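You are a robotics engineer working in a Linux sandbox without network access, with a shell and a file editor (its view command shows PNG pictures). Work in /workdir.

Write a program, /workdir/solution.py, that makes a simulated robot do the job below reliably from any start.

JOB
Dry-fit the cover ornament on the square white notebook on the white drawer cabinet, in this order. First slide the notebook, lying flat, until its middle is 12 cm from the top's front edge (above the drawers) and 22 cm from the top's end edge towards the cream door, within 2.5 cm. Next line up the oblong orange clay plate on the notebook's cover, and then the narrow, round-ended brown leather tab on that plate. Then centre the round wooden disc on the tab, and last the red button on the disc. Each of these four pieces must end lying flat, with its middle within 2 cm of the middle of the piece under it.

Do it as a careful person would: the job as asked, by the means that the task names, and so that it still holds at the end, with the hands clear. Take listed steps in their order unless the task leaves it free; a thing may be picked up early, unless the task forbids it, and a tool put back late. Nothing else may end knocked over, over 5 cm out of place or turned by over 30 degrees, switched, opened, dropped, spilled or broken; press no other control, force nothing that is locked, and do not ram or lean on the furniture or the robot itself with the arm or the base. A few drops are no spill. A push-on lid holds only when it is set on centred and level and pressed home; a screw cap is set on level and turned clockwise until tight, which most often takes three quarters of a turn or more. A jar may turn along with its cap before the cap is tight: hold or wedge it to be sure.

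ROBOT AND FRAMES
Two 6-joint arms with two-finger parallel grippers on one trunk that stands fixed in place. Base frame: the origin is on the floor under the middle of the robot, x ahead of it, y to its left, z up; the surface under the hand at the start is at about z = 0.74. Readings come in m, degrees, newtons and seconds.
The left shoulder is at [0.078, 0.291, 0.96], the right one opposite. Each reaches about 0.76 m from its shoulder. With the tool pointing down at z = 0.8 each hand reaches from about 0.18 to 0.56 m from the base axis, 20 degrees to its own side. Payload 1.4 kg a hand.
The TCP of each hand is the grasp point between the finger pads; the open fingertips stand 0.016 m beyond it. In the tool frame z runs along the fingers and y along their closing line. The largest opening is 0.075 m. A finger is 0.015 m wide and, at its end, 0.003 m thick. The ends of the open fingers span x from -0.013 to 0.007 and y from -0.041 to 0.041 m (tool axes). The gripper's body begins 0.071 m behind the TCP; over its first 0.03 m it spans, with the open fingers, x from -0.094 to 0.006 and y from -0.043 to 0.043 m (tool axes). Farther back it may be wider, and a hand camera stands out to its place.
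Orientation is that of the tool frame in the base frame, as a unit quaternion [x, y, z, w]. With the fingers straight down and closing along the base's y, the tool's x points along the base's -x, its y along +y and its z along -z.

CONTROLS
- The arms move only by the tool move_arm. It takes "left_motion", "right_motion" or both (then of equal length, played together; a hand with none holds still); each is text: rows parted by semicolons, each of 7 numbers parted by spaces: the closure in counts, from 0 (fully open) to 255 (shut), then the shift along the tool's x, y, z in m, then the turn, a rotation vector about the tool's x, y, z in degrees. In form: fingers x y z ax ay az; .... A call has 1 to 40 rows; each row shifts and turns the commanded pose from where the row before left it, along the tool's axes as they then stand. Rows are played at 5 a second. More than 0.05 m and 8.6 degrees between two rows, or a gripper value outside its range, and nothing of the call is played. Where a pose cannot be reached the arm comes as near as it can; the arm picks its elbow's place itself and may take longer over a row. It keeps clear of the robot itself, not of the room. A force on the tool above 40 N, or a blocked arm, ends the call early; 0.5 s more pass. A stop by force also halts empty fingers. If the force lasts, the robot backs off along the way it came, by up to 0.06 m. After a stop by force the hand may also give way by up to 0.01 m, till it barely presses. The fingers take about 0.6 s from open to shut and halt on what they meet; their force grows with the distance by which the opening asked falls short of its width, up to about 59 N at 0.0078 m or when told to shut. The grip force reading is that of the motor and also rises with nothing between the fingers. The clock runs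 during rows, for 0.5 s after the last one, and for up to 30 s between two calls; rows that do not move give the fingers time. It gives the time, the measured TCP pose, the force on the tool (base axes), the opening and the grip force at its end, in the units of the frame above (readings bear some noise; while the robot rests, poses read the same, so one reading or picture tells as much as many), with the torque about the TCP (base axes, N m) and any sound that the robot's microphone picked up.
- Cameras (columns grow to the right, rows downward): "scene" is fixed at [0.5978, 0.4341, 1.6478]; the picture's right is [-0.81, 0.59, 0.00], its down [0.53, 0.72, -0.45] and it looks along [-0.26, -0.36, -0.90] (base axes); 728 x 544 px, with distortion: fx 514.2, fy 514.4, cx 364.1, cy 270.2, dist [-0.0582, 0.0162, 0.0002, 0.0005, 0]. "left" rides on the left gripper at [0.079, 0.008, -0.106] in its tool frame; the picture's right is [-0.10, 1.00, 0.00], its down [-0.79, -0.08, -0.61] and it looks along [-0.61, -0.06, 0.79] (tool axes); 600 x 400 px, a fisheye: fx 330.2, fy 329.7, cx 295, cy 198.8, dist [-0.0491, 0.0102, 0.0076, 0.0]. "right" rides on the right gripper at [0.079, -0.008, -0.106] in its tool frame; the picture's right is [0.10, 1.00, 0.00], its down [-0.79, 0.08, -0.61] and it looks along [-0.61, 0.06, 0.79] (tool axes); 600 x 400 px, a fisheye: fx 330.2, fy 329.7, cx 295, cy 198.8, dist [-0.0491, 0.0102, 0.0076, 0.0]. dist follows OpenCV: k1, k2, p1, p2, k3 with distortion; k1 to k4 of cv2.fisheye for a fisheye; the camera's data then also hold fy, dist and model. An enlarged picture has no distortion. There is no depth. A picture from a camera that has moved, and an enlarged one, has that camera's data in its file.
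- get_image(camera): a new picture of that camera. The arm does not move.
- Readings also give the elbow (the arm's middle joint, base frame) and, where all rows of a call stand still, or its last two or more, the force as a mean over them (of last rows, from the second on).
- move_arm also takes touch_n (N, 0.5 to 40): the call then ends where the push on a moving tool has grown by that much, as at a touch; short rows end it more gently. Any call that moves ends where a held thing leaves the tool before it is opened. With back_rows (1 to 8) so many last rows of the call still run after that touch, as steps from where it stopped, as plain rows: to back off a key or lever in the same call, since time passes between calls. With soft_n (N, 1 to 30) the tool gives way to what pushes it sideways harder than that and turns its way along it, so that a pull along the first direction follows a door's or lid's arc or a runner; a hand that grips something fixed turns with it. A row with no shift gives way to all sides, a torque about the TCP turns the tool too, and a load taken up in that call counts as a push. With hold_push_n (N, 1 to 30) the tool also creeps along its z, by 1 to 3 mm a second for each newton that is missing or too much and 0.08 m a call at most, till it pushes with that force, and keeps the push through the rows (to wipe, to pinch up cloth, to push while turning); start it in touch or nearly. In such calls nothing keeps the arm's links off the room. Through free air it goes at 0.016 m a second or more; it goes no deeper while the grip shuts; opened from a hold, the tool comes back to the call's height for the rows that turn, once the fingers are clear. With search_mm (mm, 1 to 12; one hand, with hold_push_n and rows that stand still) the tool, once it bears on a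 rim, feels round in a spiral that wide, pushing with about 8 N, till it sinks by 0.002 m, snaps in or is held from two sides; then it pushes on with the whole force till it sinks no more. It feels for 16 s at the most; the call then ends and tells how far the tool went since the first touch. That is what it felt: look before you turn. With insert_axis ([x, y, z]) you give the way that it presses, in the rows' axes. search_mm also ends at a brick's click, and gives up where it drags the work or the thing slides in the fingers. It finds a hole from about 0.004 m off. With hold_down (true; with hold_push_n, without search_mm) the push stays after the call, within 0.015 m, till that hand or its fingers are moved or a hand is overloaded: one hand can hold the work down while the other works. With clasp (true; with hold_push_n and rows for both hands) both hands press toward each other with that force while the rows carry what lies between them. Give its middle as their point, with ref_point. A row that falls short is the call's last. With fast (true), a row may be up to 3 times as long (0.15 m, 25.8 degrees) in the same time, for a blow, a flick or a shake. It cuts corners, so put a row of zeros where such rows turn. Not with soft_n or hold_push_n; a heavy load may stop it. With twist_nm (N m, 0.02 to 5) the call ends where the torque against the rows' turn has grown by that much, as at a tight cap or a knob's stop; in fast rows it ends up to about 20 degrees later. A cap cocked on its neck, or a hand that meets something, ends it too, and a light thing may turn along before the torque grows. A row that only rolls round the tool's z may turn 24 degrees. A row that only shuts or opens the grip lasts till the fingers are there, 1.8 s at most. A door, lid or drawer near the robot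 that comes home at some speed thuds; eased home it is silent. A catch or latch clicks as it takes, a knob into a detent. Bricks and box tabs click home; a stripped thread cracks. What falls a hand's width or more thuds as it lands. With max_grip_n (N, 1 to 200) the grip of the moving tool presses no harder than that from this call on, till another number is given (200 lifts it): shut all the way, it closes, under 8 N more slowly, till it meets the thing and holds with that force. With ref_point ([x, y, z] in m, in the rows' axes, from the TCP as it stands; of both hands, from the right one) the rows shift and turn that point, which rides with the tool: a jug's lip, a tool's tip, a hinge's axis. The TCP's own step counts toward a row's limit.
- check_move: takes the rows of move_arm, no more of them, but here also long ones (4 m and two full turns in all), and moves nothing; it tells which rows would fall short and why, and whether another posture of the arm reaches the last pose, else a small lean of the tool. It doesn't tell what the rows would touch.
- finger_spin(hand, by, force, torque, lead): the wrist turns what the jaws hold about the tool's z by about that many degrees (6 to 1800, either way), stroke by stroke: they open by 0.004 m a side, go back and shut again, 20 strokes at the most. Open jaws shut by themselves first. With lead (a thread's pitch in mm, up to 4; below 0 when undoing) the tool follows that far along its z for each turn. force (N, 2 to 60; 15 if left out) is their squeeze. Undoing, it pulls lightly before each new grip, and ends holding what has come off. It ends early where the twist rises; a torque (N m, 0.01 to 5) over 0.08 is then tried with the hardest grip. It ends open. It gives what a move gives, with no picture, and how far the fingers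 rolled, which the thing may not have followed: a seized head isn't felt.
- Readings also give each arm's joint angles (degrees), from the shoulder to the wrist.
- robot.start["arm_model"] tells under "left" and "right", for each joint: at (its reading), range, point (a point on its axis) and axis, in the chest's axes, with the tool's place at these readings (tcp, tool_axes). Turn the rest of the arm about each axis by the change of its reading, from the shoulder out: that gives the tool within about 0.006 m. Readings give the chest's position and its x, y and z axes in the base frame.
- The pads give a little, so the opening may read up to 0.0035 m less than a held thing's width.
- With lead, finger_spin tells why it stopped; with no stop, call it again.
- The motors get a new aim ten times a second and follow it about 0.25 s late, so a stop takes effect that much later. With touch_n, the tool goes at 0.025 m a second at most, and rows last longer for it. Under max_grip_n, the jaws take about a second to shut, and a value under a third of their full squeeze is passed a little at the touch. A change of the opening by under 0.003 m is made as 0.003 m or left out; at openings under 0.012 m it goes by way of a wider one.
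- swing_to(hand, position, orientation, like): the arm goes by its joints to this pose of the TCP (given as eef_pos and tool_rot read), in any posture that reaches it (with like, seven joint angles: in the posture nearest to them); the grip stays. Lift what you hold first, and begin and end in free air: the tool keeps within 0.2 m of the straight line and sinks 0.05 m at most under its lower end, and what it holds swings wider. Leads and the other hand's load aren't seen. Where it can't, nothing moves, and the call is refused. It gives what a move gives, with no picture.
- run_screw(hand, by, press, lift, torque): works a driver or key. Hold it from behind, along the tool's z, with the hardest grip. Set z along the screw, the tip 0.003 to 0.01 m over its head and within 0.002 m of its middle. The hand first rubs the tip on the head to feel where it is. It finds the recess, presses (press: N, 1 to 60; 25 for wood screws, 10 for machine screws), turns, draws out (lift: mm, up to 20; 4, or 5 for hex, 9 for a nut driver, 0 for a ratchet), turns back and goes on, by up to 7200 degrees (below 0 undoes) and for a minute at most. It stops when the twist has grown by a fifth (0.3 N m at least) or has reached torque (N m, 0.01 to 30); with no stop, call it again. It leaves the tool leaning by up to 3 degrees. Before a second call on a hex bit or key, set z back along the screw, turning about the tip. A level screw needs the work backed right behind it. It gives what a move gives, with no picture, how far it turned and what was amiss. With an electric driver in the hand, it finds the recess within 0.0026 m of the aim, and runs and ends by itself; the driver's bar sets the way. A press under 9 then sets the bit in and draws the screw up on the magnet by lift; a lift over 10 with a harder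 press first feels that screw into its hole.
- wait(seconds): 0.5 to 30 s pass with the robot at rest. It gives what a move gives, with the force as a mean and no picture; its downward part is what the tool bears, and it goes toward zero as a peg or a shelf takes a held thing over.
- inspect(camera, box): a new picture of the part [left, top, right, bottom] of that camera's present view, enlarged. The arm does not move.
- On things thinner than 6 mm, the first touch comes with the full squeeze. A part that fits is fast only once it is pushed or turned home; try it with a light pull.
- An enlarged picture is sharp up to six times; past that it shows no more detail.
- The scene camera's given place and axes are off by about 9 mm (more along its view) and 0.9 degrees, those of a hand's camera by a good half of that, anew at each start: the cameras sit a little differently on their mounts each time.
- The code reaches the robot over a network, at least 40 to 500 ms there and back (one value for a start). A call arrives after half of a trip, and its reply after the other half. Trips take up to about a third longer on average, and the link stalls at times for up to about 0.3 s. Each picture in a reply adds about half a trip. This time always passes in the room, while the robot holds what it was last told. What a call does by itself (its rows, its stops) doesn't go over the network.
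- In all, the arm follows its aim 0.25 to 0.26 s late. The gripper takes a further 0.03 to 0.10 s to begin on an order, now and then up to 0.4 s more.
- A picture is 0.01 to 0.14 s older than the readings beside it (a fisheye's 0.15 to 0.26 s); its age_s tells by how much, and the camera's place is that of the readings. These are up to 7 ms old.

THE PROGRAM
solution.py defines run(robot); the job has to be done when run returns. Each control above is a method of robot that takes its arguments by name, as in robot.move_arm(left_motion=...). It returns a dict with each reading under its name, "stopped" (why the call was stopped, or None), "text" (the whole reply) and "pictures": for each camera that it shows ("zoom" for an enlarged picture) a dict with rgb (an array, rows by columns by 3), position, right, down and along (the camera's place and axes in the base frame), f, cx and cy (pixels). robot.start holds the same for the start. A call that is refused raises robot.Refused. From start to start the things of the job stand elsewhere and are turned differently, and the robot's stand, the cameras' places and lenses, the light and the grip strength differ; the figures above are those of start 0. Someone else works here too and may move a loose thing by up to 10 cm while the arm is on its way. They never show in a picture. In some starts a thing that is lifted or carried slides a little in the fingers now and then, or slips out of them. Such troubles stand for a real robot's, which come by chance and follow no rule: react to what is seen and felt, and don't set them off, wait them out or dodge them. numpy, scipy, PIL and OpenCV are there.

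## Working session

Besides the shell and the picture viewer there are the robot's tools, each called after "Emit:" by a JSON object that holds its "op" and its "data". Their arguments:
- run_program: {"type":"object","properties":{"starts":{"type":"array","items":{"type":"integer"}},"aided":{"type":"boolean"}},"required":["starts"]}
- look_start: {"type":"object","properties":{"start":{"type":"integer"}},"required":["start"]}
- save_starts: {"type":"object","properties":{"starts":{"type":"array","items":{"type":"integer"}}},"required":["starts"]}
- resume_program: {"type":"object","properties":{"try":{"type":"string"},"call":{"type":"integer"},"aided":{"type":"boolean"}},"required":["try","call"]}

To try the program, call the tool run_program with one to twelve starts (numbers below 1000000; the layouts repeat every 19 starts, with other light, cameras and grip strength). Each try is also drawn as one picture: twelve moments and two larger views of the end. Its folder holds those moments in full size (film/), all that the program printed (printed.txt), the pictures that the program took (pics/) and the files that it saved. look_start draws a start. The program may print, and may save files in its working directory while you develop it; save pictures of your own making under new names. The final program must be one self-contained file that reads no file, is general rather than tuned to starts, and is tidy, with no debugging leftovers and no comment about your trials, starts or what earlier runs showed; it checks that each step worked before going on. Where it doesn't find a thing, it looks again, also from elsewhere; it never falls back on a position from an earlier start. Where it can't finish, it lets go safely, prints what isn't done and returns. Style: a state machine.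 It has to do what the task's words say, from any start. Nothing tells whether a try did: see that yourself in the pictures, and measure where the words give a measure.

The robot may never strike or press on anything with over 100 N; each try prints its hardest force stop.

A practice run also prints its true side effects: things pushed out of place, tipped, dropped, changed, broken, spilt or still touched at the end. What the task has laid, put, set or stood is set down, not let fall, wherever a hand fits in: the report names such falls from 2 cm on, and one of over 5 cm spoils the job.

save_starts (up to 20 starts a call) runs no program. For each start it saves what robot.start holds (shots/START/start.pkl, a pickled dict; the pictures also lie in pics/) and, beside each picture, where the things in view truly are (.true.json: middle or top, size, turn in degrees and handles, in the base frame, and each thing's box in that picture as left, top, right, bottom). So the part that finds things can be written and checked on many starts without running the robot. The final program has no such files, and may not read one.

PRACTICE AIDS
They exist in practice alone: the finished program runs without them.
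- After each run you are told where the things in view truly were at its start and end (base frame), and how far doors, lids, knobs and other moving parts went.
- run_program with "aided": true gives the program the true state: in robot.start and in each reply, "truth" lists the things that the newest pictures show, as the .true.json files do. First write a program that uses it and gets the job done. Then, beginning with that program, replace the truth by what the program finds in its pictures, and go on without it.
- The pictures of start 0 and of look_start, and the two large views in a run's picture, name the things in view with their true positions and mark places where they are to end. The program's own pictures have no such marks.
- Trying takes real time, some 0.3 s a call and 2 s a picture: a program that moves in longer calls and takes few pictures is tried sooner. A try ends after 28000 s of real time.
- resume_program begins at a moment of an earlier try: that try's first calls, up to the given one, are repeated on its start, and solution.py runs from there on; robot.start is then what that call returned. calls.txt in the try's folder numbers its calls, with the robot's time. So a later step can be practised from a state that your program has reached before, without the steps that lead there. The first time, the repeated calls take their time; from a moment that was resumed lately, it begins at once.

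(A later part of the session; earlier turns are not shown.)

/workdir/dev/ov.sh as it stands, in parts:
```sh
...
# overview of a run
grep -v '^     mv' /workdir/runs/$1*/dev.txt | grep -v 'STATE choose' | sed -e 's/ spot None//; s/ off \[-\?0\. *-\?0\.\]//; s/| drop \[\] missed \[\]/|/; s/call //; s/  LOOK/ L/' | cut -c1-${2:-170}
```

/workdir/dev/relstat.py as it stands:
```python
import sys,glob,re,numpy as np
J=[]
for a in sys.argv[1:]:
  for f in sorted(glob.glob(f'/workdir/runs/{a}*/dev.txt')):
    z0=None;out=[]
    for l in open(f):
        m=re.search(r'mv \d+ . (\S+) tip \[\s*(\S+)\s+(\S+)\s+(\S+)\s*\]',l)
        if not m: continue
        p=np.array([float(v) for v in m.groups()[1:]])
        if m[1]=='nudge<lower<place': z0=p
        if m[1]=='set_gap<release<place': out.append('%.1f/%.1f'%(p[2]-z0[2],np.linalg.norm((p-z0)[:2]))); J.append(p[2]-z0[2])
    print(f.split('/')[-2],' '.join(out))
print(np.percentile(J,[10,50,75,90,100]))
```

```bash
cd /workdir/dev; python3 relstat.py 030; grep -E 'STATE (insp|appr|check|carry|place|fin|surv|slide)|LOOK|STOPP|LEAN' ../runs/030_start37/dev.txt | sed -E 's/ off \[.*//; s/spot None//' | cut -c1-150 | sed -n 1,125p
```

```text
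030_start34 4.5/0.8 6.3/0.5 2.0/3.0 1.7/1.6
030_start35 2.7/2.1 5.3/0.9 3.4/2.0 3.2/1.1
030_start36 2.5/2.7 4.8/1.5 1.6/5.5 4.0/3.4
030_start37 3.6/1.4 5.1/1.4 6.9/0.2 3.5/2.0
030_start38 2.7/3.0 2.5/4.4 1.8/5.2 3.8/3.2
030_start39 7.1/0.8 2.8/3.5 4.1/4.5 2.4/2.9
[1.86  3.45  4.575 6.    7.1  ]
STATE survey None   
  LOOK 0 call 4 right 2.3s pla70*[410,-217,-2d] tab54*[386,-289,-2d] dis58*[521,-216] but36*[411,125] | drop [] missed ['notebook', 'corner']
  LOOK 1 call 8 left 1.2s not99*[527,53,-2d] but36[405,122] cor38*[355,190,-3d] | drop [] missed []
  LOOK 2 call 11 left 1.1s not91[529,51,-1d] tab15[386,-291,-1d] dis20[519,-216] but36[405,117] | drop [] missed ['corner']
  LOOK 3 call 14 left 0.9s not68[527,54,-1d] pla70[409,-219,-1d] tab54[387,-292,-1d] dis59[521,-215] but36[404,118] | drop [] missed ['corner']
  LOOK 4 call 18 right 0.9s not87[524,57,1d] dis60[525,-210] but36[399,120] | drop [] missed ['corner']
  LOOK 5 call 20 scene 0.9s not104[524,55,1d] pla69[414,-220,0d] tab54[393,-293,0d] dis57[525,-213] but36[399,116] | drop [] missed ['corner']
  LOOK 6 call 23 right 0.9s not59[525,54,1d] pla45[414,-220,0d] tab54[394,-293,0d] but36[399,117] | drop [] missed ['corner']
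  LOOK 7 call 26 right 0.9s not84[525,53,1d] pla48[413,-220,0d] tab30[392,-292,0d] dis55[524,-213] but36[399,117] | drop [] missed ['corner']
  LOOK 8 call 30 left 0.9s not99[525,54,1d] pla70[413,-220,0d] tab54[393,-293,0d] dis43[525,-213] | drop [] missed ['corner']
  LOOK 9 call 34 right 1.0s not103[525,53,1d] pla60[413,-220,0d] dis60[524,-213] cor28[346,182,0d] | drop [] missed []
STATE inspect notebook spot [462.3 -37.7] left tilt 15 yaw -40->-40 gap 40
  LOOK 10 call 39 left 0.3s not97[525,53,1d] pla70[413,-220,0d] tab54[392,-293,0d] dis34[524,-213] | drop [] missed []
STATE slide notebook spot [462.3 -37.6] left tilt 15 yaw -40->-40 gap 40
STATE check notebook spot [462.3 -37.6] left tilt 15 yaw -40->-40 gap 40
  LOOK 11 call 64 left 0.3s not88[471,-36,4d] dis47[524,-213] but36[399,117] cor39[346,182,0d] | drop [] missed []
  LOOK 12 call 67 left 0.3s not96[471,-35,4d] pla56[413,-220,0d] tab54[392,-292,0d] but15[399,117] cor30[346,183,0d] | drop [] missed []
STATE inspect plate  right tilt 5 yaw 0->4 gap 63
  LOOK 13 call 72 right 0.3s not68[471,-35,4d] pla70[413,-220,0d] tab53[392,-292,0d] dis59[524,-213] but36[399,117] | drop [] missed []
STATE approach plate  right tilt 5 yaw 0->4 gap 63
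  LOOK 14 call 79 right 0.2s not57[470,-35,4d] pla70[412,-220,0d] tab54[392,-292,0d] dis60[522,-214] | drop [] missed []
STATE carry plate  right tilt 5 yaw 0->4 gap 63
  LOOK 15 call 91 right 0.2s not71[470,-35,4d] tab34[392,-292,0d] dis46[523,-213] but18[398,117] | drop [] missed []
  LOOK 16 call 95 right 0.2s not54[470,-35,4d] dis60[523,-213] but36[398,117] | drop [] missed []
  LOOK 17 call 99 right 0.3s not64[470,-35,4d] dis60[523,-212] but36[398,117] | drop [] missed []
STATE place plate  right tilt 5 yaw 0->4 gap 63
STATE check plate  right tilt 5 yaw 0->4 gap 63
  LOOK 18 call 113 right 0.3s not85[471,-35,4d] pla70[469,-36,4d] tab37[393,-290,0d] dis60[524,-211] but36[399,118] | drop [] missed []
STATE inspect tab  right tilt 5 yaw 0->4 gap 46
  LOOK 19 call 118 right 0.3s not73*[471,-46,6d] pla70[468,-36,5d] tab53[395,-291,0d] dis59[525,-212] | drop [] missed []
STATE approach tab  right tilt 5 yaw 0->5 gap 46
  LOOK 20 call 124 right 0.3s pla62[468,-36,5d] tab51[394,-291,0d] | drop ['notebook'] missed []
  LOOK 21 call 127 right 0.2s not57[470,-46,6d] pla60[468,-36,5d] tab51[394,-291,0d] | drop [] missed []
STATE carry tab  right tilt 5 yaw 0->5 gap 46
   STOPPED stopped in row 13 (right hand): the held thing left the tool; the commanded pose is now the measured one
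STATE check tab  right tilt 5 yaw 0->5 gap 46
  LOOK 22 call 142 right 0.4s not86*[471,-36,5d] pla49[469,-34,4d] tab53[455,-171,2d] dis34[525,-211] but36[398,117] | drop [] missed []
STATE inspect tab  right tilt 5 yaw 2->4 gap 46
  LOOK 23 call 145 right 0.3s not67[471,-36,5d] pla61[469,-34,5d] tab53[455,-172,3d] dis43[525,-211] but28[397,117] | drop [] missed []
STATE approach tab  right tilt 5 yaw 3->5 gap 46
  LOOK 24 call 150 right 0.3s pla69[469,-34,5d] tab52[455,-173,3d] dis25[524,-212] | drop ['notebook'] missed []
STATE carry tab  right tilt 5 yaw 3->5 gap 46
  LOOK 25 call 162 right 0.2s not56[470,-35,5d] pla70*[468,-34,5d] dis60[525,-212] | drop [] missed []
  LOOK 26 call 166 right 0.8s not57[470,-35,5d] pla40[468,-35,5d] dis60[525,-211] but36[397,118] | drop [] missed []
  LOOK 27 call 170 right 0.8s not64[470,-35,5d] pla42[468,-35,5d] dis60[525,-211] but36[397,118] | drop [] missed []
STATE place tab  right tilt 5 yaw 3->5 gap 46
STATE check tab  right tilt 5 yaw 3->5 gap 46
  LOOK 28 call 182 right 0.3s not84[471,-34,5d] pla50[468,-35,5d] tab52[467,-36,4d] dis60[525,-210] but36[398,119] | drop [] missed []
STATE inspect disc  right tilt 5 yaw 30->33 gap 65
  LOOK 29 call 187 right 0.5s not71*[472,-39,4d] pla29[468,-34,4d] tab41[467,-37,4d] dis60[525,-211] cor31*[348,219,-0d] | drop [] missed []
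STATE inspect notebook spot [463.8  -1.3] right tilt 0 yaw 30->30 gap 75
  LOOK 30 call 192 right 0.6s not89*[471,-34,5d] pla50[468,-35,4d] tab54[467,-36,4d] dis60[524,-211] but36[398,119] cor37*[344,184,0d] | drop [] misse
STATE inspect disc  right tilt 5 yaw 30->33 gap 65
  LOOK 31 call 197 right 0.6s pla28[468,-34,4d] tab40[467,-36,4d] dis60[524,-212] but26[398,119] cor31*[345,219,0d] | drop ['notebook'] missed []
STATE inspect notebook spot [462.4  -0.4] right tilt 0 yaw 30->30 gap 75
  LOOK 32 call 202 right 0.9s not90[470,-34,4d] pla50[468,-35,4d] tab54[467,-36,4d] dis60[524,-212] but36[398,119] cor37*[345,184,0d] | drop [] missed
STATE inspect disc  right tilt 5 yaw 30->33 gap 65
  LOOK 33 call 207 right 0.8s not73*[472,-40,4d] pla28[468,-34,4d] tab39[467,-36,3d] dis60[524,-212] but24[398,118] cor31*[347,215,-0d] | drop [] miss
STATE inspect notebook spot [462.1  -5.2] right tilt 0 yaw 30->30 gap 75
  LOOK 34 call 212 right 0.9s not91*[470,-34,4d] pla50[468,-35,4d] tab52[467,-36,3d] dis60[524,-212] but36[398,118] cor37*[345,183,0d] | drop [] misse
STATE inspect disc  right tilt 5 yaw 30->33 gap 65
  LOOK 35 call 217 right 0.7s not69*[472,-40,4d] dis60[524,-213] but24[399,118] cor31*[347,208,-0d] | drop ['plate'] missed []
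STATE inspect notebook spot [461.9 -12.1] right tilt 0 yaw 30->30 gap 40
  LOOK 36 call 222 right 0.5s not89*[470,-35,4d] pla50[468,-35,4d] tab53[467,-35,3d] dis60[523,-213] but36[399,118] cor37*[346,183,-0d] | drop [] miss
STATE inspect disc  right tilt 5 yaw 30->33 gap 65
  LOOK 37 call 227 right 0.4s dis60[523,-213] but23[399,118] cor33*[346,216,0d] | drop ['plate', 'notebook'] missed []
STATE inspect notebook spot [462.5  -3.8] right tilt 0 yaw 30->30 gap 75
  LOOK 38 call 232 right 0.5s not90[470,-35,4d] pla50[468,-35,4d] tab51[467,-36,3d] dis60[523,-213] but36[399,119] cor38*[346,183,-0d] | drop [] misse
STATE inspect disc  right tilt 5 yaw 30->33 gap 65
  LOOK 39 call 237 right 0.5s dis60[523,-214] but23[399,119] cor33*[347,217,0d] | drop ['plate', 'notebook'] missed []
STATE inspect notebook spot [462.6  -3.2] right tilt 0 yaw 30->30 gap 75
  LOOK 40 call 242 right 0.4s not89[470,-35,4d] pla50[467,-35,4d] tab52[467,-36,3d] dis60[523,-213] but36[399,119] cor37*[346,183,-0d] | drop [] misse
STATE inspect disc  right tilt 5 yaw 30->33 gap 65
  LOOK 41 call 247 right 0.4s not71*[472,-41,3d] dis60[523,-214] but23[399,118] cor33*[348,211,-0d] | drop ['plate'] missed []
STATE inspect notebook spot [461.8 -10.2] right tilt 0 yaw 30->30 gap 40
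  LOOK 42 call 252 right 0.5s not90*[470,-35,4d] pla50[467,-35,4d] tab53[466,-36,3d] dis60[523,-214] but36[399,118] cor38*[346,183,-0d] | drop [] miss
STATE inspect disc  right tilt 5 yaw 30->33 gap 65
  LOOK 43 call 257 right 0.4s not75[470,-35,4d] dis59[523,-214] but23[399,118] cor33*[347,213,-0d] | drop ['plate'] missed []
STATE inspect notebook spot [461.6  -7.9] right tilt 0 yaw 30->30 gap 75
  LOOK 44 call 262 right 0.4s not90[470,-35,4d] pla50[467,-35,4d] tab52[466,-36,3d] dis60[523,-214] but36[399,119] cor38*[346,183,-0d] | drop [] misse
STATE inspect disc  right tilt 5 yaw 30->33 gap 65
  LOOK 45 call 267 right 0.4s not50[470,-35,4d] dis60[523,-214] but23[398,119] cor33*[346,216,-0d] | drop ['plate'] missed []
STATE inspect notebook spot [461.5  -4.2] right tilt 0 yaw 30->30 gap 75
  LOOK 46 call 272 right 0.5s not90[470,-35,4d] pla50[467,-35,4d] tab53[466,-36,3d] dis60[523,-213] but36[398,119] cor37*[345,183,-0d] | drop [] misse
STATE inspect disc  right tilt 5 yaw 30->33 gap 65
  LOOK 47 call 277 right 0.5s not71*[471,-41,4d] pla28[468,-35,4d] tab39[466,-37,3d] dis59[523,-214] but25[398,118] cor33*[347,211,-0d] | drop [] miss
STATE inspect notebook spot [461.5 -10.2] right tilt 0 yaw 30->30 gap 40
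  LOOK 48 call 282 right 0.6s not91*[470,-35,4d] pla50[467,-35,4d] tab54[466,-36,3d] dis60[523,-214] but36[398,118] cor38*[345,183,-0d] | drop [] miss
STATE inspect disc  right tilt 5 yaw 30->33 gap 65
  LOOK 49 call 287 right 0.4s not70*[471,-41,4d] tab39[466,-37,3d] dis60[523,-214] but24[399,117] cor32*[347,211,-0d] | drop [] missed []
STATE inspect notebook spot [461.4 -10.4] right tilt 0 yaw 30->30 gap 75
  LOOK 50 call 292 right 0.5s not90*[470,-35,4d] pla50[467,-36,4d] tab54[466,-36,3d] dis60[523,-214] but36[398,118] cor39*[345,182,-0d] | drop [] miss
STATE inspect disc  right tilt 5 yaw 30->33 gap 65
  LOOK 51 call 297 right 0.5s tab44*[464,-42,4d] dis59[523,-214] cor33[345,181,-0d] | drop ['button', 'notebook'] missed []
STATE approach disc  right tilt 5 yaw 30->33 gap 65
  LOOK 52 call 304 right 0.3s tab48[464,-43,3d] dis60[523,-214] | drop ['notebook'] missed []
  LOOK 53 call 308 right 0.3s tab49[464,-44,3d] dis60[522,-214] | drop ['notebook'] missed []
  LOOK 54 call 312 right 0.4s tab48[464,-44,3d] dis60[522,-213] | drop ['notebook'] missed []
STATE carry disc  right tilt 5 yaw 30->33 gap 65
  LOOK 55 call 325 right 0.4s not55[470,-35,4d] tab51*[466,-34,4d] but36[398,118] cor23[345,180,0d] | drop [] missed []
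  LOOK 56 call 329 right 0.7s not73[470,-35,4d] tab17[466,-35,4d] but36[398,118] cor32[346,180,-0d] | drop [] missed []
  LOOK 57 call 334 right 0.8s not72[470,-35,4d] but36[398,118] cor30[346,181,-0d] | drop ['tab'] missed ['tab']
STATE place disc  right tilt 5 yaw 30->33 gap 65
STATE check disc  right tilt 5 yaw 30->33 gap 65
  LOOK 58 call 349 right 0.4s not93[470,-35,4d] pla23[467,-35,4d] dis59[467,-33] but36[398,117] cor40[345,181,-0d] | drop ['tab'] missed ['tab']
STATE inspect button  right tilt 15 yaw 45->33 gap 43
  LOOK 59 call 353 right 0.3s not66[469,-35,4d] pla24[467,-35,4d] tab21[465,-36,4d] dis59[467,-34] but36[398,118] | drop [] missed []
STATE approach button  right tilt 15 yaw 45->33 gap 43
  LOOK 60 call 360 right 0.3s not38[469,-35,4d] but36[398,117] | drop [] missed []
  LOOK 61 call 364 right 0.3s not37[469,-35,4d] but36[398,117] | drop [] missed []
STATE carry button  right tilt 15 yaw 45->33 gap 43
  LOOK 62 call 376 right 0.3s not59[469,-35,4d] dis58[466,-34] | drop ['tab'] missed []
  LOOK 63 call 381 right 0.3s not73[470,-35,4d] dis40[466,-34] cor32[345,181,-0d] | drop ['tab'] missed []
  LOOK 64 call 385 right 0.3s not71[470,-35,4d] dis42[466,-34] cor35[345,181,-0d] | drop ['tab'] missed []
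STATE place button  right tilt 15 yaw 45->33 gap 43
STATE check button  right tilt 15 yaw 45->33 gap 43
  LOOK 65 call 402 right 0.3s not95[470,-35,4d] dis57[466,-34] but36[466,-35] | drop ['tab'] missed ['plate', 'tab']
STATE finish button  right tilt 15 yaw 45->33 gap 43
  LOOK 66 call 406 left 0.4s not93[470,-35,5d] pla22[467,-36,5d] tab26[464,-40,-4d] dis57[466,-34] but36[466,-35] | drop [] missed []
  LOOK 67 call 409 left 0.4s not96[469,-35,4d] tab26[464,-40,-3d] dis58[466,-34] but36[466,-36] cor31[345,182,-0d] | drop [] missed ['plate']
```

```bash
cd /workdir/dev && ls && wc -l p*.py && cat p2_vision.py
```

```text
bench.py
build.sh
devlog.py
drops.py
ed.py
exp1.py
exp2.py
exp3.py
explib.py
final.py
fing.py
fit0.py
fstat.py
heldstat.py
kin.py
lean.py
lk.py
off.py
ov.sh
p1_base.py
p2_vision.py
p3_arm.py
p4_job.py
relstat.py
rep.py
replay.py
res.py
resid.py
seq.py
sheet.py
slides.py
t_block.py
t_drag.py
t_start.py
touch.py
trk.py
truepose.py
why.py
  152 p1_base.py
  498 p2_vision.py
  271 p3_arm.py
  601 p4_job.py
 1522 total
# ---------------------------------------------------------------------------------------------
# Seeing
# ---------------------------------------------------------------------------------------------
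CELL = 0.002  # grid of the coarse search
DIRECTIONS = 16
SEARCH_MIDDLE, SEARCH_HALF = np.array([0.50, -0.08]), np.array([0.27, 0.46])
SAG = 0.005  # about how much lower a piece's middle is when it leans on a thing than when on it
# In a hand camera's pixels: how far below a finger's point, and its least and most width there.
FINGER_WIDTHS = ((2, 5.0, 10.0), (8, 10.0, 16.5), (16, 16.0, 25.0))

# Edge points of one thing in one picture: their indices in its outline, their heights above its
# underside, their pixels and their normals in the picture.
Marks = namedtuple("Marks", "index height pixels normals")
# A sighting is `sure` if it shows so much of a thing that it counts against what was known before.
Sighting = namedtuple("Sighting", "pose marks sure")
Lean = namedtuple("Lean", "support downhill")


def sample(image, pixels, border=0.0):
    pixels = pixels.astype(np.float32)
    return cv2.remap(image, pixels[..., 0], pixels[..., 1], cv2.INTER_LINEAR, borderValue=border)


def contrast(name, inside, outside):
    """The step in Lab colour across an edge, in units of a clear edge of that thing."""
    step = inside - outside
    if name == "notebook":  # lighter and less pink than its sides, its shadow and the cabinet
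        return (step[..., 0] - step[..., 1]) / 3.0
    return np.sqrt(np.square(step).sum(axis=-1)) / (18.0 if name == "corner" else 14.0)


class View:
    """One picture with its camera. An `offset` shifts that camera and turns it about `pivot`."""

    def __init__(self, picture, camera, pivot=None):
        self.picture, self.camera = picture, camera
        self.centre = np.array(picture["position"], float)
        self.pivot = self.centre.copy() if pivot is None else pivot
        self.axes = rot(rotvec(np.array([picture[k] for k in ("right", "down", "along")]).T))
        self.focal = np.array([picture["f"], picture.get("fy", picture["f"])])
        self.middle = np.array([picture["cx"], picture["cy"]])
        self.dist = np.array(picture.get("dist", np.zeros(5)), float)
        rgb = cv2.GaussianBlur(picture["rgb"].astype(np.float32), (0, 0), 0.8)
        self.glare = (rgb.min(axis=2) > 249).astype(np.float32)
        rgb /= self.white(rgb)
        self.lab = cv2.cvtColor(np.clip(0.8 * rgb, 0, 1), cv2.COLOR_RGB2Lab)
        hue, self.saturation, self.value = cv2.split(cv2.cvtColor(rgb, cv2.COLOR_RGB2HSV))
        self.hue = wrap(hue, 360)
        self.black = ((self.value < 0.45) & (self.saturation * self.value < 0.11)
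                      & (self.saturation < 0.6))
        robot = cv2.morphologyEx(self.black.astype(np.uint8), cv2.MORPH_OPEN, np.ones((5, 5)))
        self.hidden = cv2.dilate(robot, np.ones((5, 5))).astype(np.float32)
        self.faces = {}  # the things' upper faces: their heights and their outlines in pixels

    def white(self, rgb):
        """The colour of the cabinet's top in this picture."""
        spots = np.mgrid[0.33:0.70:0.01, -0.30:0.20:0.01, TOP_Z:TOP_Z + 0.5].reshape(3, -1).T
        colours = sample(rgb, self.project(spots, np.zeros(6))[None])[0]
        colours = colours[colours.min(axis=1) > np.maximum(0.65 * colours.max(axis=1), 70)]
        if len(colours) < 30:
            return np.percentile(rgb.reshape(-1, 3), 90, axis=0).astype(np.float32) + 1
        light = colours.sum(axis=1)
        return np.median(colours[light >= np.median(light)], axis=0)

    def eye(self, offset):
        return self.pivot + offset[:3] + rot(offset[3:]) @ (self.centre - self.pivot)

    def project(self, points, offset):
        local = (points - self.eye(offset)) @ (rot(offset[3:]) @ self.axes)
        across = np.maximum(np.hypot(local[..., 0], local[..., 1]), 1e-9)
        angle, k = np.minimum(np.arctan2(across, local[..., 2]), 1.4), self.dist
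        if self.picture.get("model") == "fisheye":
            radius = angle * np.polyval([*k[3::-1], 1.0], angle ** 2)
        else:
            radius = np.tan(angle) * np.polyval([k[4], k[1], k[0], 1.0], np.tan(angle) ** 2)
        return local[..., :2] * (radius / across)[..., None] * self.focal + self.middle

    def fisheye_ray(self, pixel):
        plane = (pixel - self.middle) / self.focal
        angle = radius = np.linalg.norm(plane)
        for _ in range(8):
            angle = radius / np.polyval([*self.dist[3::-1], 1.0], angle ** 2)
        return self.axes @ np.append(np.sin(angle) * plane / radius, np.cos(angle))

    def likeness(self, name):
        """For each pixel, from 0 to 1: could it be the colour of this thing?"""
        shape = SHAPES[name]
        low, high = shape.value
        fit = ramp(self.value, low - 0.1, low) * ramp(self.value, high + 0.08, high)
        if shape.hue is None:
            return fit * ramp(self.saturation, 0.30, 0.18)
        low, high = shape.hue
        return (fit * ramp(self.saturation, 0.15, 0.30)
                * ramp(self.hue, low - 5, low) * ramp(self.hue, high + 5, high))

    def silhouette(self, name, pose, offset, levels=(0, 1)):
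        points = placed_outline(name, pose)[0]
        solid = np.vstack([np.insert(points, 2, pose[2] + level * SHAPES[name].height, axis=1)
                           for level in levels])
        return cv2.convexHull(self.project(solid, offset).round().astype(np.int32))

    def hide(self, name, pose, offset):
        """Masks a thing, so that the edges it covers don't count against the things under it."""
        cv2.fillConvexPoly(self.hidden, self.silhouette(name, pose, offset), 1.0)

    def mask(self, name, z):
        """The pixels in which a thing at this height can't be seen, also behind higher things."""
        mask = self.hidden.copy()
        for other, (height, face) in self.faces.items():
            if other in earlier(name) and height > z + SHAPES[name].height + 0.002:
                cv2.fillConvexPoly(mask, face, 1.0)
        return mask

    def patches(self, name, offset, z, others):
        """The patches of a piece's colour and about its size, each as points of the plane at
        height z. Those of the `others` (names and poses) that look alike are left out."""
        shape, likeness = SHAPES[name], self.likeness(name) * ~self.black
        for other, pose in others.items():
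            if other in PIECES and overlap(shape.hue, SHAPES[other].hue):
                cv2.fillConvexPoly(likeness, self.silhouette(other, pose, offset), 0.0)
        grid = grid_round(SEARCH_MIDDLE, SEARCH_HALF, CELL)
        mask = sample(likeness, self.project(np.insert(grid, 2, z, axis=2), offset)) > 0.5
        mask = cv2.morphologyEx(mask.astype(np.uint8), cv2.MORPH_OPEN, np.ones((3, 3)))
        labels, stats = cv2.connectedComponentsWithStats(mask)[1:3]
        shares = stats[:, cv2.CC_STAT_AREA] * CELL ** 2 / (shape.length * shape.width)
        return [grid[labels == i] for i, share in enumerate(shares) if 0.2 < share < 1.6]

    def edge_levels(self, name, points, normals, offset):
        """The height at which each outline point shows as an edge, and whether it shows at all."""
        facing = ((self.eye(offset)[:2] - points) * normals).sum(axis=-1)
        if name == "corner":  # the top's edges stand out only against the floor beyond them
            return np.zeros(facing.shape), facing < -0.02
        own_sides = name in ("plate", "button")  # their sides have the colour of their faces
        height = np.where(own_sides & (facing > 0), 0.0, SHAPES[name].height)
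        return height, np.ones(facing.shape, bool)

    def match(self, name, offset, middle, half, z, yaws, bias=0.0):
        """The pose within `half` of `middle`, at height z, where the outline meets most edges.
        `bias` is the share of its score that a place at the rim of that area loses."""
        points, normals = OUTLINES[name]
        pad = int(np.linalg.norm(points, axis=1).max() / CELL) + 2
        nx, ny = (np.asarray(half) / CELL).astype(int)
        grid = grid_round(middle, (CELL * (nx + pad), CELL * (ny + pad)), CELL)
        stack = np.dstack([self.lab, self.likeness(name)])
        layers = {}
        for height in {0.0, SHAPES[name].height}:
            pixels = self.project(np.insert(grid, 2, z + height, axis=2), offset)
            layers[height] = (cv2.GaussianBlur(sample(stack, pixels), (0, 0), 0.6),
                              sample(self.mask(name, z), pixels, 1.0))
        span = 1.6 if name in PIECES else 2.3
        votes = np.zeros((DIRECTIONS, *grid.shape[:2]), np.float32)
        for k in range(DIRECTIONS):
            normal = heading(2 * np.pi * k / DIRECTIONS)
            heights, shown = self.edge_levels(name, grid, normal, offset)
            for height, (colour, hidden) in layers.items():
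                use = shown & (heights == height)
                if use.any():
                    inside, outside = (self.shifted(colour, s * normal) for s in (-span, span))
                    use &= sum(self.shifted(hidden, s * normal) for s in (-span, span)) < 0.2
                    edge = ramp(contrast(name, inside[..., :3], outside[..., :3]), 0.25, 1.0)
                    votes[k] += use * (inside[..., 3] * edge - 0.35)
        favour = 1 - bias * np.square((grid[pad:-pad, pad:-pad] - middle) / half).sum(axis=-1)
        best, best_pose = 0.0, None
        for yaw in yaws:
            cells = np.round(points @ turn(yaw).T / CELL).astype(int) + pad
            angles = np.arctan2(normals[:, 1], normals[:, 0]) + yaw
            bins = np.round(angles * DIRECTIONS / (2 * np.pi)).astype(int) % DIRECTIONS
            score = np.zeros((2 * nx + 1, 2 * ny + 1), np.float32)
            for (i, j), k in zip(cells, bins):
                score += votes[k, i:i + 2 * nx + 1, j:j + 2 * ny + 1]
            score = favour * cv2.GaussianBlur(score, (0, 0), 0.8) / len(points)
            if score.max() > best:
                i, j = np.unravel_index(score.argmax(), score.shape)
                best, best_pose = score.max(), np.array([*grid[i + pad, j + pad], z, yaw])
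        return best, best_pose

    @staticmethod
    def shifted(layer, cells):
        matrix = np.array([[1.0, 0.0, -cells[1]], [0.0, 1.0, -cells[0]]])
        return cv2.warpAffine(layer, matrix, layer.shape[1::-1], borderMode=cv2.BORDER_REPLICATE)

    def marks(self, name, pose, offset, reach):
        """The edges within `reach` of the outline, and how many outline points are in sight."""
        points, normals = placed_outline(name, pose)
        height, shown = self.edge_levels(name, points, normals, offset)
        pixels, out, along = (
            self.project(np.column_stack([points + step, pose[2] + height]), offset)
            for step in (0.0, 0.001 * normals, 0.001 * normals @ turn(np.pi / 2)))
        along = along - pixels
        along /= np.maximum(np.linalg.norm(along, axis=1, keepdims=True), 1e-9)
        across = along @ turn(np.pi / 2)
        per_mm = ((out - pixels) * across).sum(axis=1)
        across *= np.sign(per_mm)[:, None]
        limit = np.maximum(np.abs(per_mm) * reach * 1000, 2.0)[:, None]
        steps = np.arange(-15.0, 15.1, 0.5)
        lines = pixels[:, None] + steps[:, None] * across[:, None]
        lab = np.mean([sample(self.lab, lines + s * along[:, None]) for s in (-2, 0, 2)], axis=0)
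        hidden = sample(self.mask(name, pose[2]), lines, 1.0) > 0.1
        near = np.abs(steps) <= limit
        shown &= ~(hidden & (np.abs(steps) <= 3)).any(axis=1)
        shown &= sample(self.glare, lines[:, np.abs(steps) <= 4]).min(axis=1) < 0.5
        inside = np.roll(sample(self.likeness(name), lines), 5, axis=1)
        sharp, clear = (contrast(name, np.roll(lab, n, axis=1), np.roll(lab, -n, axis=1)) * inside
                        for n in (2, 4))
        usable = near & (np.abs(steps) <= 12) & ~hidden & ~np.roll(hidden, -4, axis=1)
        peaks = usable & (sharp >= np.maximum(*(np.roll(sharp, n, axis=1) for n in (1, -1))))
        score = peaks * np.sqrt(np.maximum(sharp, 0)) * np.exp(-0.7 * (steps / limit) ** 2)
        rows, best = np.arange(len(points)), score.argmax(axis=1)
        index = np.flatnonzero(shown & (score[rows, best] > 0) & (clear[rows, best] > 0.45))
        before, peak, after = (sharp[index, best[index] + i] for i in (-1, 0, 1))
        shift = steps[best[index]] + 0.25 * (before - after) / (before - 2 * peak + after - 1e-6)
        found = pixels[index] + shift[:, None] * across[index]
        return Marks(index, height[index], found, across[index]), shown.sum()

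    def misfit(self, name, marks, pose, offset):
        """How far the outline lies from its marks, in units of an edge's usual error."""
        points = placed_outline(name, pose)[0][marks.index]
        points = np.column_stack([points, pose[2] + marks.height])
        distance = np.linalg.norm(points - self.centre, axis=1)
        usual = np.hypot(0.85, 0.00045 * self.focal[0] / distance)
        return ((self.project(points, offset) - marks.pixels) * marks.normals).sum(axis=1) / usual

    def finger_point(self, near):
        """The pixel of the finger's point near a pixel, if it stands out against a light ground."""
        scale, size, middle = 3, np.array([61, 91]), near + [0, 10]
        patch = cv2.getRectSubPix(self.value, tuple(size), tuple(middle))
        patch = cv2.resize(patch, None, fx=scale, fy=scale)
        dark, light = np.percentile(patch, [5, 75])
        labels = cv2.connectedComponents((patch < (dark + light) / 2).astype(np.uint8))[1]
        low = labels[-1][labels[-1] > 0]
        if light - dark < 0.4 or len(low) == 0:
            return None
        ys, xs = np.nonzero(labels == np.bincount(low).argmax())
        top = ys.min()
        tapers = all(least < np.count_nonzero(ys == top + depth * scale) / scale < most
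                     for depth, least, most in FINGER_WIDTHS)
        if top < 3 * scale or not tapers:
            return None
        point = np.array([xs[ys < top + 2 * scale].mean(), top])
        return middle + (point - 1) / scale - (size - 1) / 2


class World:
    """A Kalman filter over the cameras' offsets and the things' poses (x, y, underside, yaw)."""

    ANYWHERE = (0.05, 0.05, 0.0003, 0.5)

    def __init__(self):
        self.slot, size = {}, 0
        for name in (*SIDES, "scene", *SHAPES):
            self.slot[name] = slice(size, size + (4 if name in SHAPES else 6))
            size = self.slot[name].stop
        self.mean, self.cov = np.zeros(size), np.eye(size) * 1e-8
        for side in SIDES:
            self.loosen(side, [0.006] * 3 + [0.05] * 3)
        self.loosen("scene", [0.012] * 3 + [0.016] * 3)
        self.known = {}  # for each thing with a known place, how often it has been seen there
        self.leaning = {}  # the Lean of each piece that doesn't lie flat; its pose is a rough one

    def __getitem__(self, name):
        return self.mean[self.slot[name]].copy()

    def loosen(self, name, sigma):
        self.cov[self.slot[name], self.slot[name]] += np.diag(np.square(sigma))

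    def put(self, name, pose, sigma=0.01):
        """Notes that a thing has been brought to about this pose."""
        self.mean, self.cov = self.reset(self.mean, self.cov, name, pose,
                                         [sigma, sigma, 0.0003, 10 * sigma])
        self.known[name] = 1

    def shift(self, name, shift, sigma):
        """Notes that a thing has been slid by about this much."""
        self.mean[self.slot[name]][:2] += shift
        self.loosen(name, [sigma, sigma, 0.0, 10 * sigma])
        self.leaning.pop(name, None)

    def forget(self, name):
        self.known.pop(name, None)
        self.leaning.pop(name, None)

    def reset(self, mean, cov, name, pose, sigma):
        mean, cov, slot = mean.copy(), cov.copy(), self.slot[name]
        cov[slot, :] = cov[:, slot] = 0.0
        mean[slot], cov[slot, slot] = pose, np.diag(np.square(sigma))
        return mean, cov

    def upper_face(self, name):
        return self[name][2] + SHAPES[name].height

    def resting_height(self, name, place):
        """The height of what a thing with its middle at this place lies on."""
        return max([TOP_Z] + [self.upper_face(other) for other in earlier(name) if
                              other in self.known and distance_to(other, self[other], place) < 0])

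    def riders(self, name):
        """The pieces that lie on a thing."""
        return [other for other in later(name) if other in self.known
                and distance_to(name, self[name], self[other][:2]) < 0]

    def inside_top(self, points):
        """How far plane points lie inside the top's front edge and end edge."""
        corner = self["corner"]
        return ((points - corner[:2]) @ turn(corner[3]) * [1, -1]).min(axis=-1)

    def observe(self, view, wanted=()):
        """Takes in a picture and returns the things seen; `wanted` ones are sought all over it."""
        for name in set(self.known) - {"corner"}:
            self.loosen(name, [0.0004, 0.0004, 0.0, 0.004])
            face = view.silhouette(name, self[name], self[view.camera], levels=[1])
            view.faces[name] = self.upper_face(name), face
        sightings = {}
        for name in (*STACK[::-1], "corner"):
            found = self.find_near(view, name, self[name]) if name in self.known else None
            covered = name in STACK and name in self.known and any(
                np.linalg.norm((sightings[other].pose - self[other])[:2]) < 0.015
                for other in self.riders(name) if other in sightings)
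            if name in wanted and not covered and not (found and found.sure):
                found = self.find_anywhere(view, name) or found
            if found:
                sightings[name] = found
            if name in STACK and (found or name in self.known):
                view.hide(name, found.pose if found else self[name], self[view.camera])
        seen = self.fuse(view, sightings)
        for name in PIECES:
            pose = self[name]
            z = self.resting_height(name, pose[:2])
            if name in self.known and abs(z - pose[2]) > 0.0015:
                self.put(name, [*pose[:2], z, pose[3]], sigma=0.004)
            if name in seen:
                self.check_flat(name)
        return seen

    def check_flat(self, name):
        """A piece whose outline reaches over a higher thing leans on that."""
        pose = self[name]
        self.leaning.pop(name, None)
        for other in earlier(name):
            if (other in self.known and self.upper_face(other) > pose[2] + 0.004
                    and clearance(name, pose, pose[:2], other, self[other]) < -0.005):
                self.leaning[name] = Lean(other, outward(other, self[other], pose[:2]))

    def find_near(self, view, name, pose, held=False):
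        spread = np.sqrt(np.diag(self.cov))
        camera, own = spread[self.slot[view.camera]], spread[self.slot[name]]
        lever = np.linalg.norm(pose[:3] - view.pivot)
        doubt = np.linalg.norm([camera[:3].max(), lever * camera[3:].max(), own[:2].max()])
        half = min(0.008 + 2 * doubt, 0.06)
        count = 0 if SHAPES[name].symmetry_deg == 0 else 2 if own[3] < 0.05 else 5
        yaws = pose[3] + np.radians(4 if name in PIECES else 2.5) * np.arange(-count, count + 1)
        guess = view.match(name, self[view.camera], pose[:2], [half, half], pose[2], yaws, 0.4)[1]
        return self.refine(view, name, guess, held)

    def find_anywhere(self, view, name):
        offset, symmetry = self[view.camera], SHAPES[name].symmetry_deg
        step = 7.5 if name in PIECES else 3.0
        yaws = np.radians(np.arange(-15, 16, step) if name == "corner"
                          else np.arange(-symmetry / 2, symmetry / 2, step) if symmetry else [0.0])
        guesses = [view.match(name, offset, SEARCH_MIDDLE, SEARCH_HALF, TOP_Z, yaws)]
        if name in PIECES and "notebook" in self.known:
            highest = max(self.upper_face(other) for other in earlier(name) if other in self.known)
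            guesses += [view.match(name, offset, self["notebook"][:2], [0.08, 0.08], z, yaws)
                        for z in {self.upper_face("notebook"), highest}]
        for score, guess in sorted(guesses, key=lambda g: -g[0]):
            if score > 0:
                place, z = self.landing(name, view.eye(offset), guess)
                guess = view.match(name, offset, place, [0.012, 0.012], z, yaws)[1]
                found = self.refine(view, name, guess)
                if found and found.sure and self.on_cabinet(view, name, found.pose):
                    return found
        return None

    def find_leaning(self, views):
        """A piece whose outline fits nowhere may lean on another thing: it is sought by colour."""
        missing = [name for name in SHAPES if name not in self.known]
        if len(missing) != 1 or missing[0] not in PIECES:
            return
        name, z, finds = missing[0], self.upper_face("notebook"), []
        others = {other: self[other] for other in STACK if other != name}
        for view in views:
            for patch in view.patches(name, self[view.camera], z, others):
                touched = [other for other, pose in others.items()
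                           if np.abs(distance_to(other, pose, patch)).min() < 0.008]
                middle = patch.mean(axis=0)
                if (touched and self.inside_top(middle) > 0
                        and np.linalg.norm(middle - self[name][:2]) < 0.13):
                    finds.append((patch, view, max(touched, key=self.upper_face)))
        if finds:
            patch, view, support = max(finds, key=lambda find: len(find[0]))
            eye, face = view.eye(self[view.camera]), self.upper_face(support) + SHAPES[name].height
            place = eye[:2] + (patch.mean(axis=0) - eye[:2]) * (eye[2] - face + SAG) / (eye[2] - z)
            downhill = outward(support, self[support], place)
            place += downhill * max(0.003 - distance_to(support, self[support], place), 0.0)
            longest = np.linalg.eigh(np.cov(patch.T))[1][:, -1]
            self.put(name, [*place, self.resting_height(name, place), np.arctan2(*longest[::-1])])
            self.leaning[name] = Lean(support, downhill)

    def landing(self, name, eye, pose):
        """Where a thing comes to rest on its line of sight from `eye`: its place and its height."""
        line = pose[:3] + SHAPES[name].height * UP - eye
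        for z in sorted({TOP_Z, *(self.upper_face(n) for n in self.known)}, reverse=True):
            place = (eye + line * (z + SHAPES[name].height - eye[2]) / line[2])[:2]
            if self.resting_height(name, place) >= z:
                break
        return place, self.resting_height(name, place)

    def on_cabinet(self, view, name, pose):
        """Whether a thing at this pose is seen from above, on the cabinet, with white round it."""
        if name == "corner":
            return True
        sight = view.centre - pose[:3]
        if (sight[2] < 0.55 * np.linalg.norm(sight)
                or ("corner" in self.known and self.inside_top(pose[:2]) < -0.02)):
            return False
        points, normals = placed_outline(name, pose)
        pixels = view.project(np.insert(points + 0.02 * normals, 2, TOP_Z, axis=1),
                              self[view.camera])[None]
        return pose[2] > TOP_Z + 0.01 or sample(view.likeness("corner"), pixels).mean() > 0.35

    def refine(self, view, name, guess, held=False):
        """Fits one thing to the picture from a guess; returns the sighting if it is a sound one."""
        if guess is None:
            return None
        prior = self.reset(self.mean, self.cov, name, guess, [0.02, 0.02, 0.002, 0.3])
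        if held:  # it moves with the camera, so it says nothing about where that is
            prior = self.reset(*prior, view.camera, self[view.camera], [1e-4] * 6)
        state, slot, camera = prior[0], self.slot[name], self.slot[view.camera]
        for reach in (0.005, 0.003, 0.002, 0.002):
            marks, in_sight = view.marks(name, state[slot], state[camera], reach)
            if len(marks.index) < 10:
                return None
            state = self.solve(view, {name: marks}, *prior, state, spread=reach * 500)[0]
        good = np.abs(view.misfit(name, marks, state[slot], state[camera])) < 1.3
        marks = Marks(*(column[good] for column in marks))
        normals = OUTLINES[name][1]
        weakest_way = np.linalg.eigvalsh(normals[marks.index].T @ normals[marks.index])[0]
        fixed = weakest_way >= 0.08 * len(normals)
        if (good.sum() < 0.25 * len(normals) or not (fixed or name == "notebook")
                or good.sum() < (0.72 if name in PIECES else 0.5) * in_sight):
            return None
        pose = state[slot].copy()
        pose[2] = pose[2] if held else guess[2]
        sure = fixed and good.sum() >= (0.5 if name == "corner" else 0.66) * len(normals)
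        return Sighting(pose, marks, sure)

    def solve(self, view, marks, mean, cov, state, spread=np.inf):
        """Gauss-Newton over prior and marks: the new state, its information and its cost."""
        prior = np.linalg.inv(cov)
        for _ in range(3):
            information, pull = prior.copy(), prior @ (mean - state)
            cost = (state - mean) @ prior @ (state - mean)
            for name, found in marks.items():
                index = np.r_[self.slot[name], self.slot[view.camera]]
                trials = state[index] + 1e-5 * np.eye(11, 10, -1)
                error, *moved = (view.misfit(name, found, x[:4], x[4:]) for x in trials)
                slope = (np.array(moved) - error).T / 1e-5
                weight = 12.0 / len(error) / (1 + (error / spread) ** 2)
                information[np.ix_(index, index)] += slope.T @ (weight[:, None] * slope)
                pull[index] -= slope.T @ (weight * error)
                cost += 12.0 * np.mean(np.square(error))
            state = state + np.linalg.solve(information, pull)
        return state, information, cost

    def fuse(self, view, sightings):
        """Updates the filter and returns the sightings that it took. Where one doesn't fit, the
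        thing is taken to have been moved if the sighting is sure; if not, that is dropped."""
        start = self.mean.copy()
        for name, found in sightings.items():
            period, yaw = np.radians(SHAPES[name].symmetry_deg), self.slot[name].stop - 1
            old_turn = wrap(self.mean[yaw] - found.pose[3], period) if period else 0.0
            self.mean[yaw], start[self.slot[name]] = found.pose[3] + old_turn, found.pose

        def taken(odd):
            return {name for name, found in sightings.items() if found.sure or name not in odd}

        def attempt(odd):
            prior = self.mean, self.cov
            for name in odd & taken(odd):
                prior = self.reset(*prior, name, sightings[name].pose, self.ANYWHERE)
            marks = {name: sightings[name].marks for name in sorted(taken(odd))}
            return self.solve(view, marks, *prior, start)

        odd = set(sightings) - set(self.known)
        result = attempt(odd)
        while result[2] > 24 and set(sightings) - odd:
            options = {name: attempt(odd | {name}) for name in sorted(set(sightings) - odd)}
            name = min(options, key=lambda n: options[n][2] + 8 * sightings[n].sure
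                       + 30 * (n == "corner" and sightings[n].sure))
            if options[name][2] > result[2] - 20:
                break
            odd.add(name)
            result = options[name]
        self.mean, self.cov = result[0], np.linalg.inv(result[1])
        for name in taken(odd):
            self.known[name] = 1 if name in odd else self.known[name] + 1
        return taken(odd)
```

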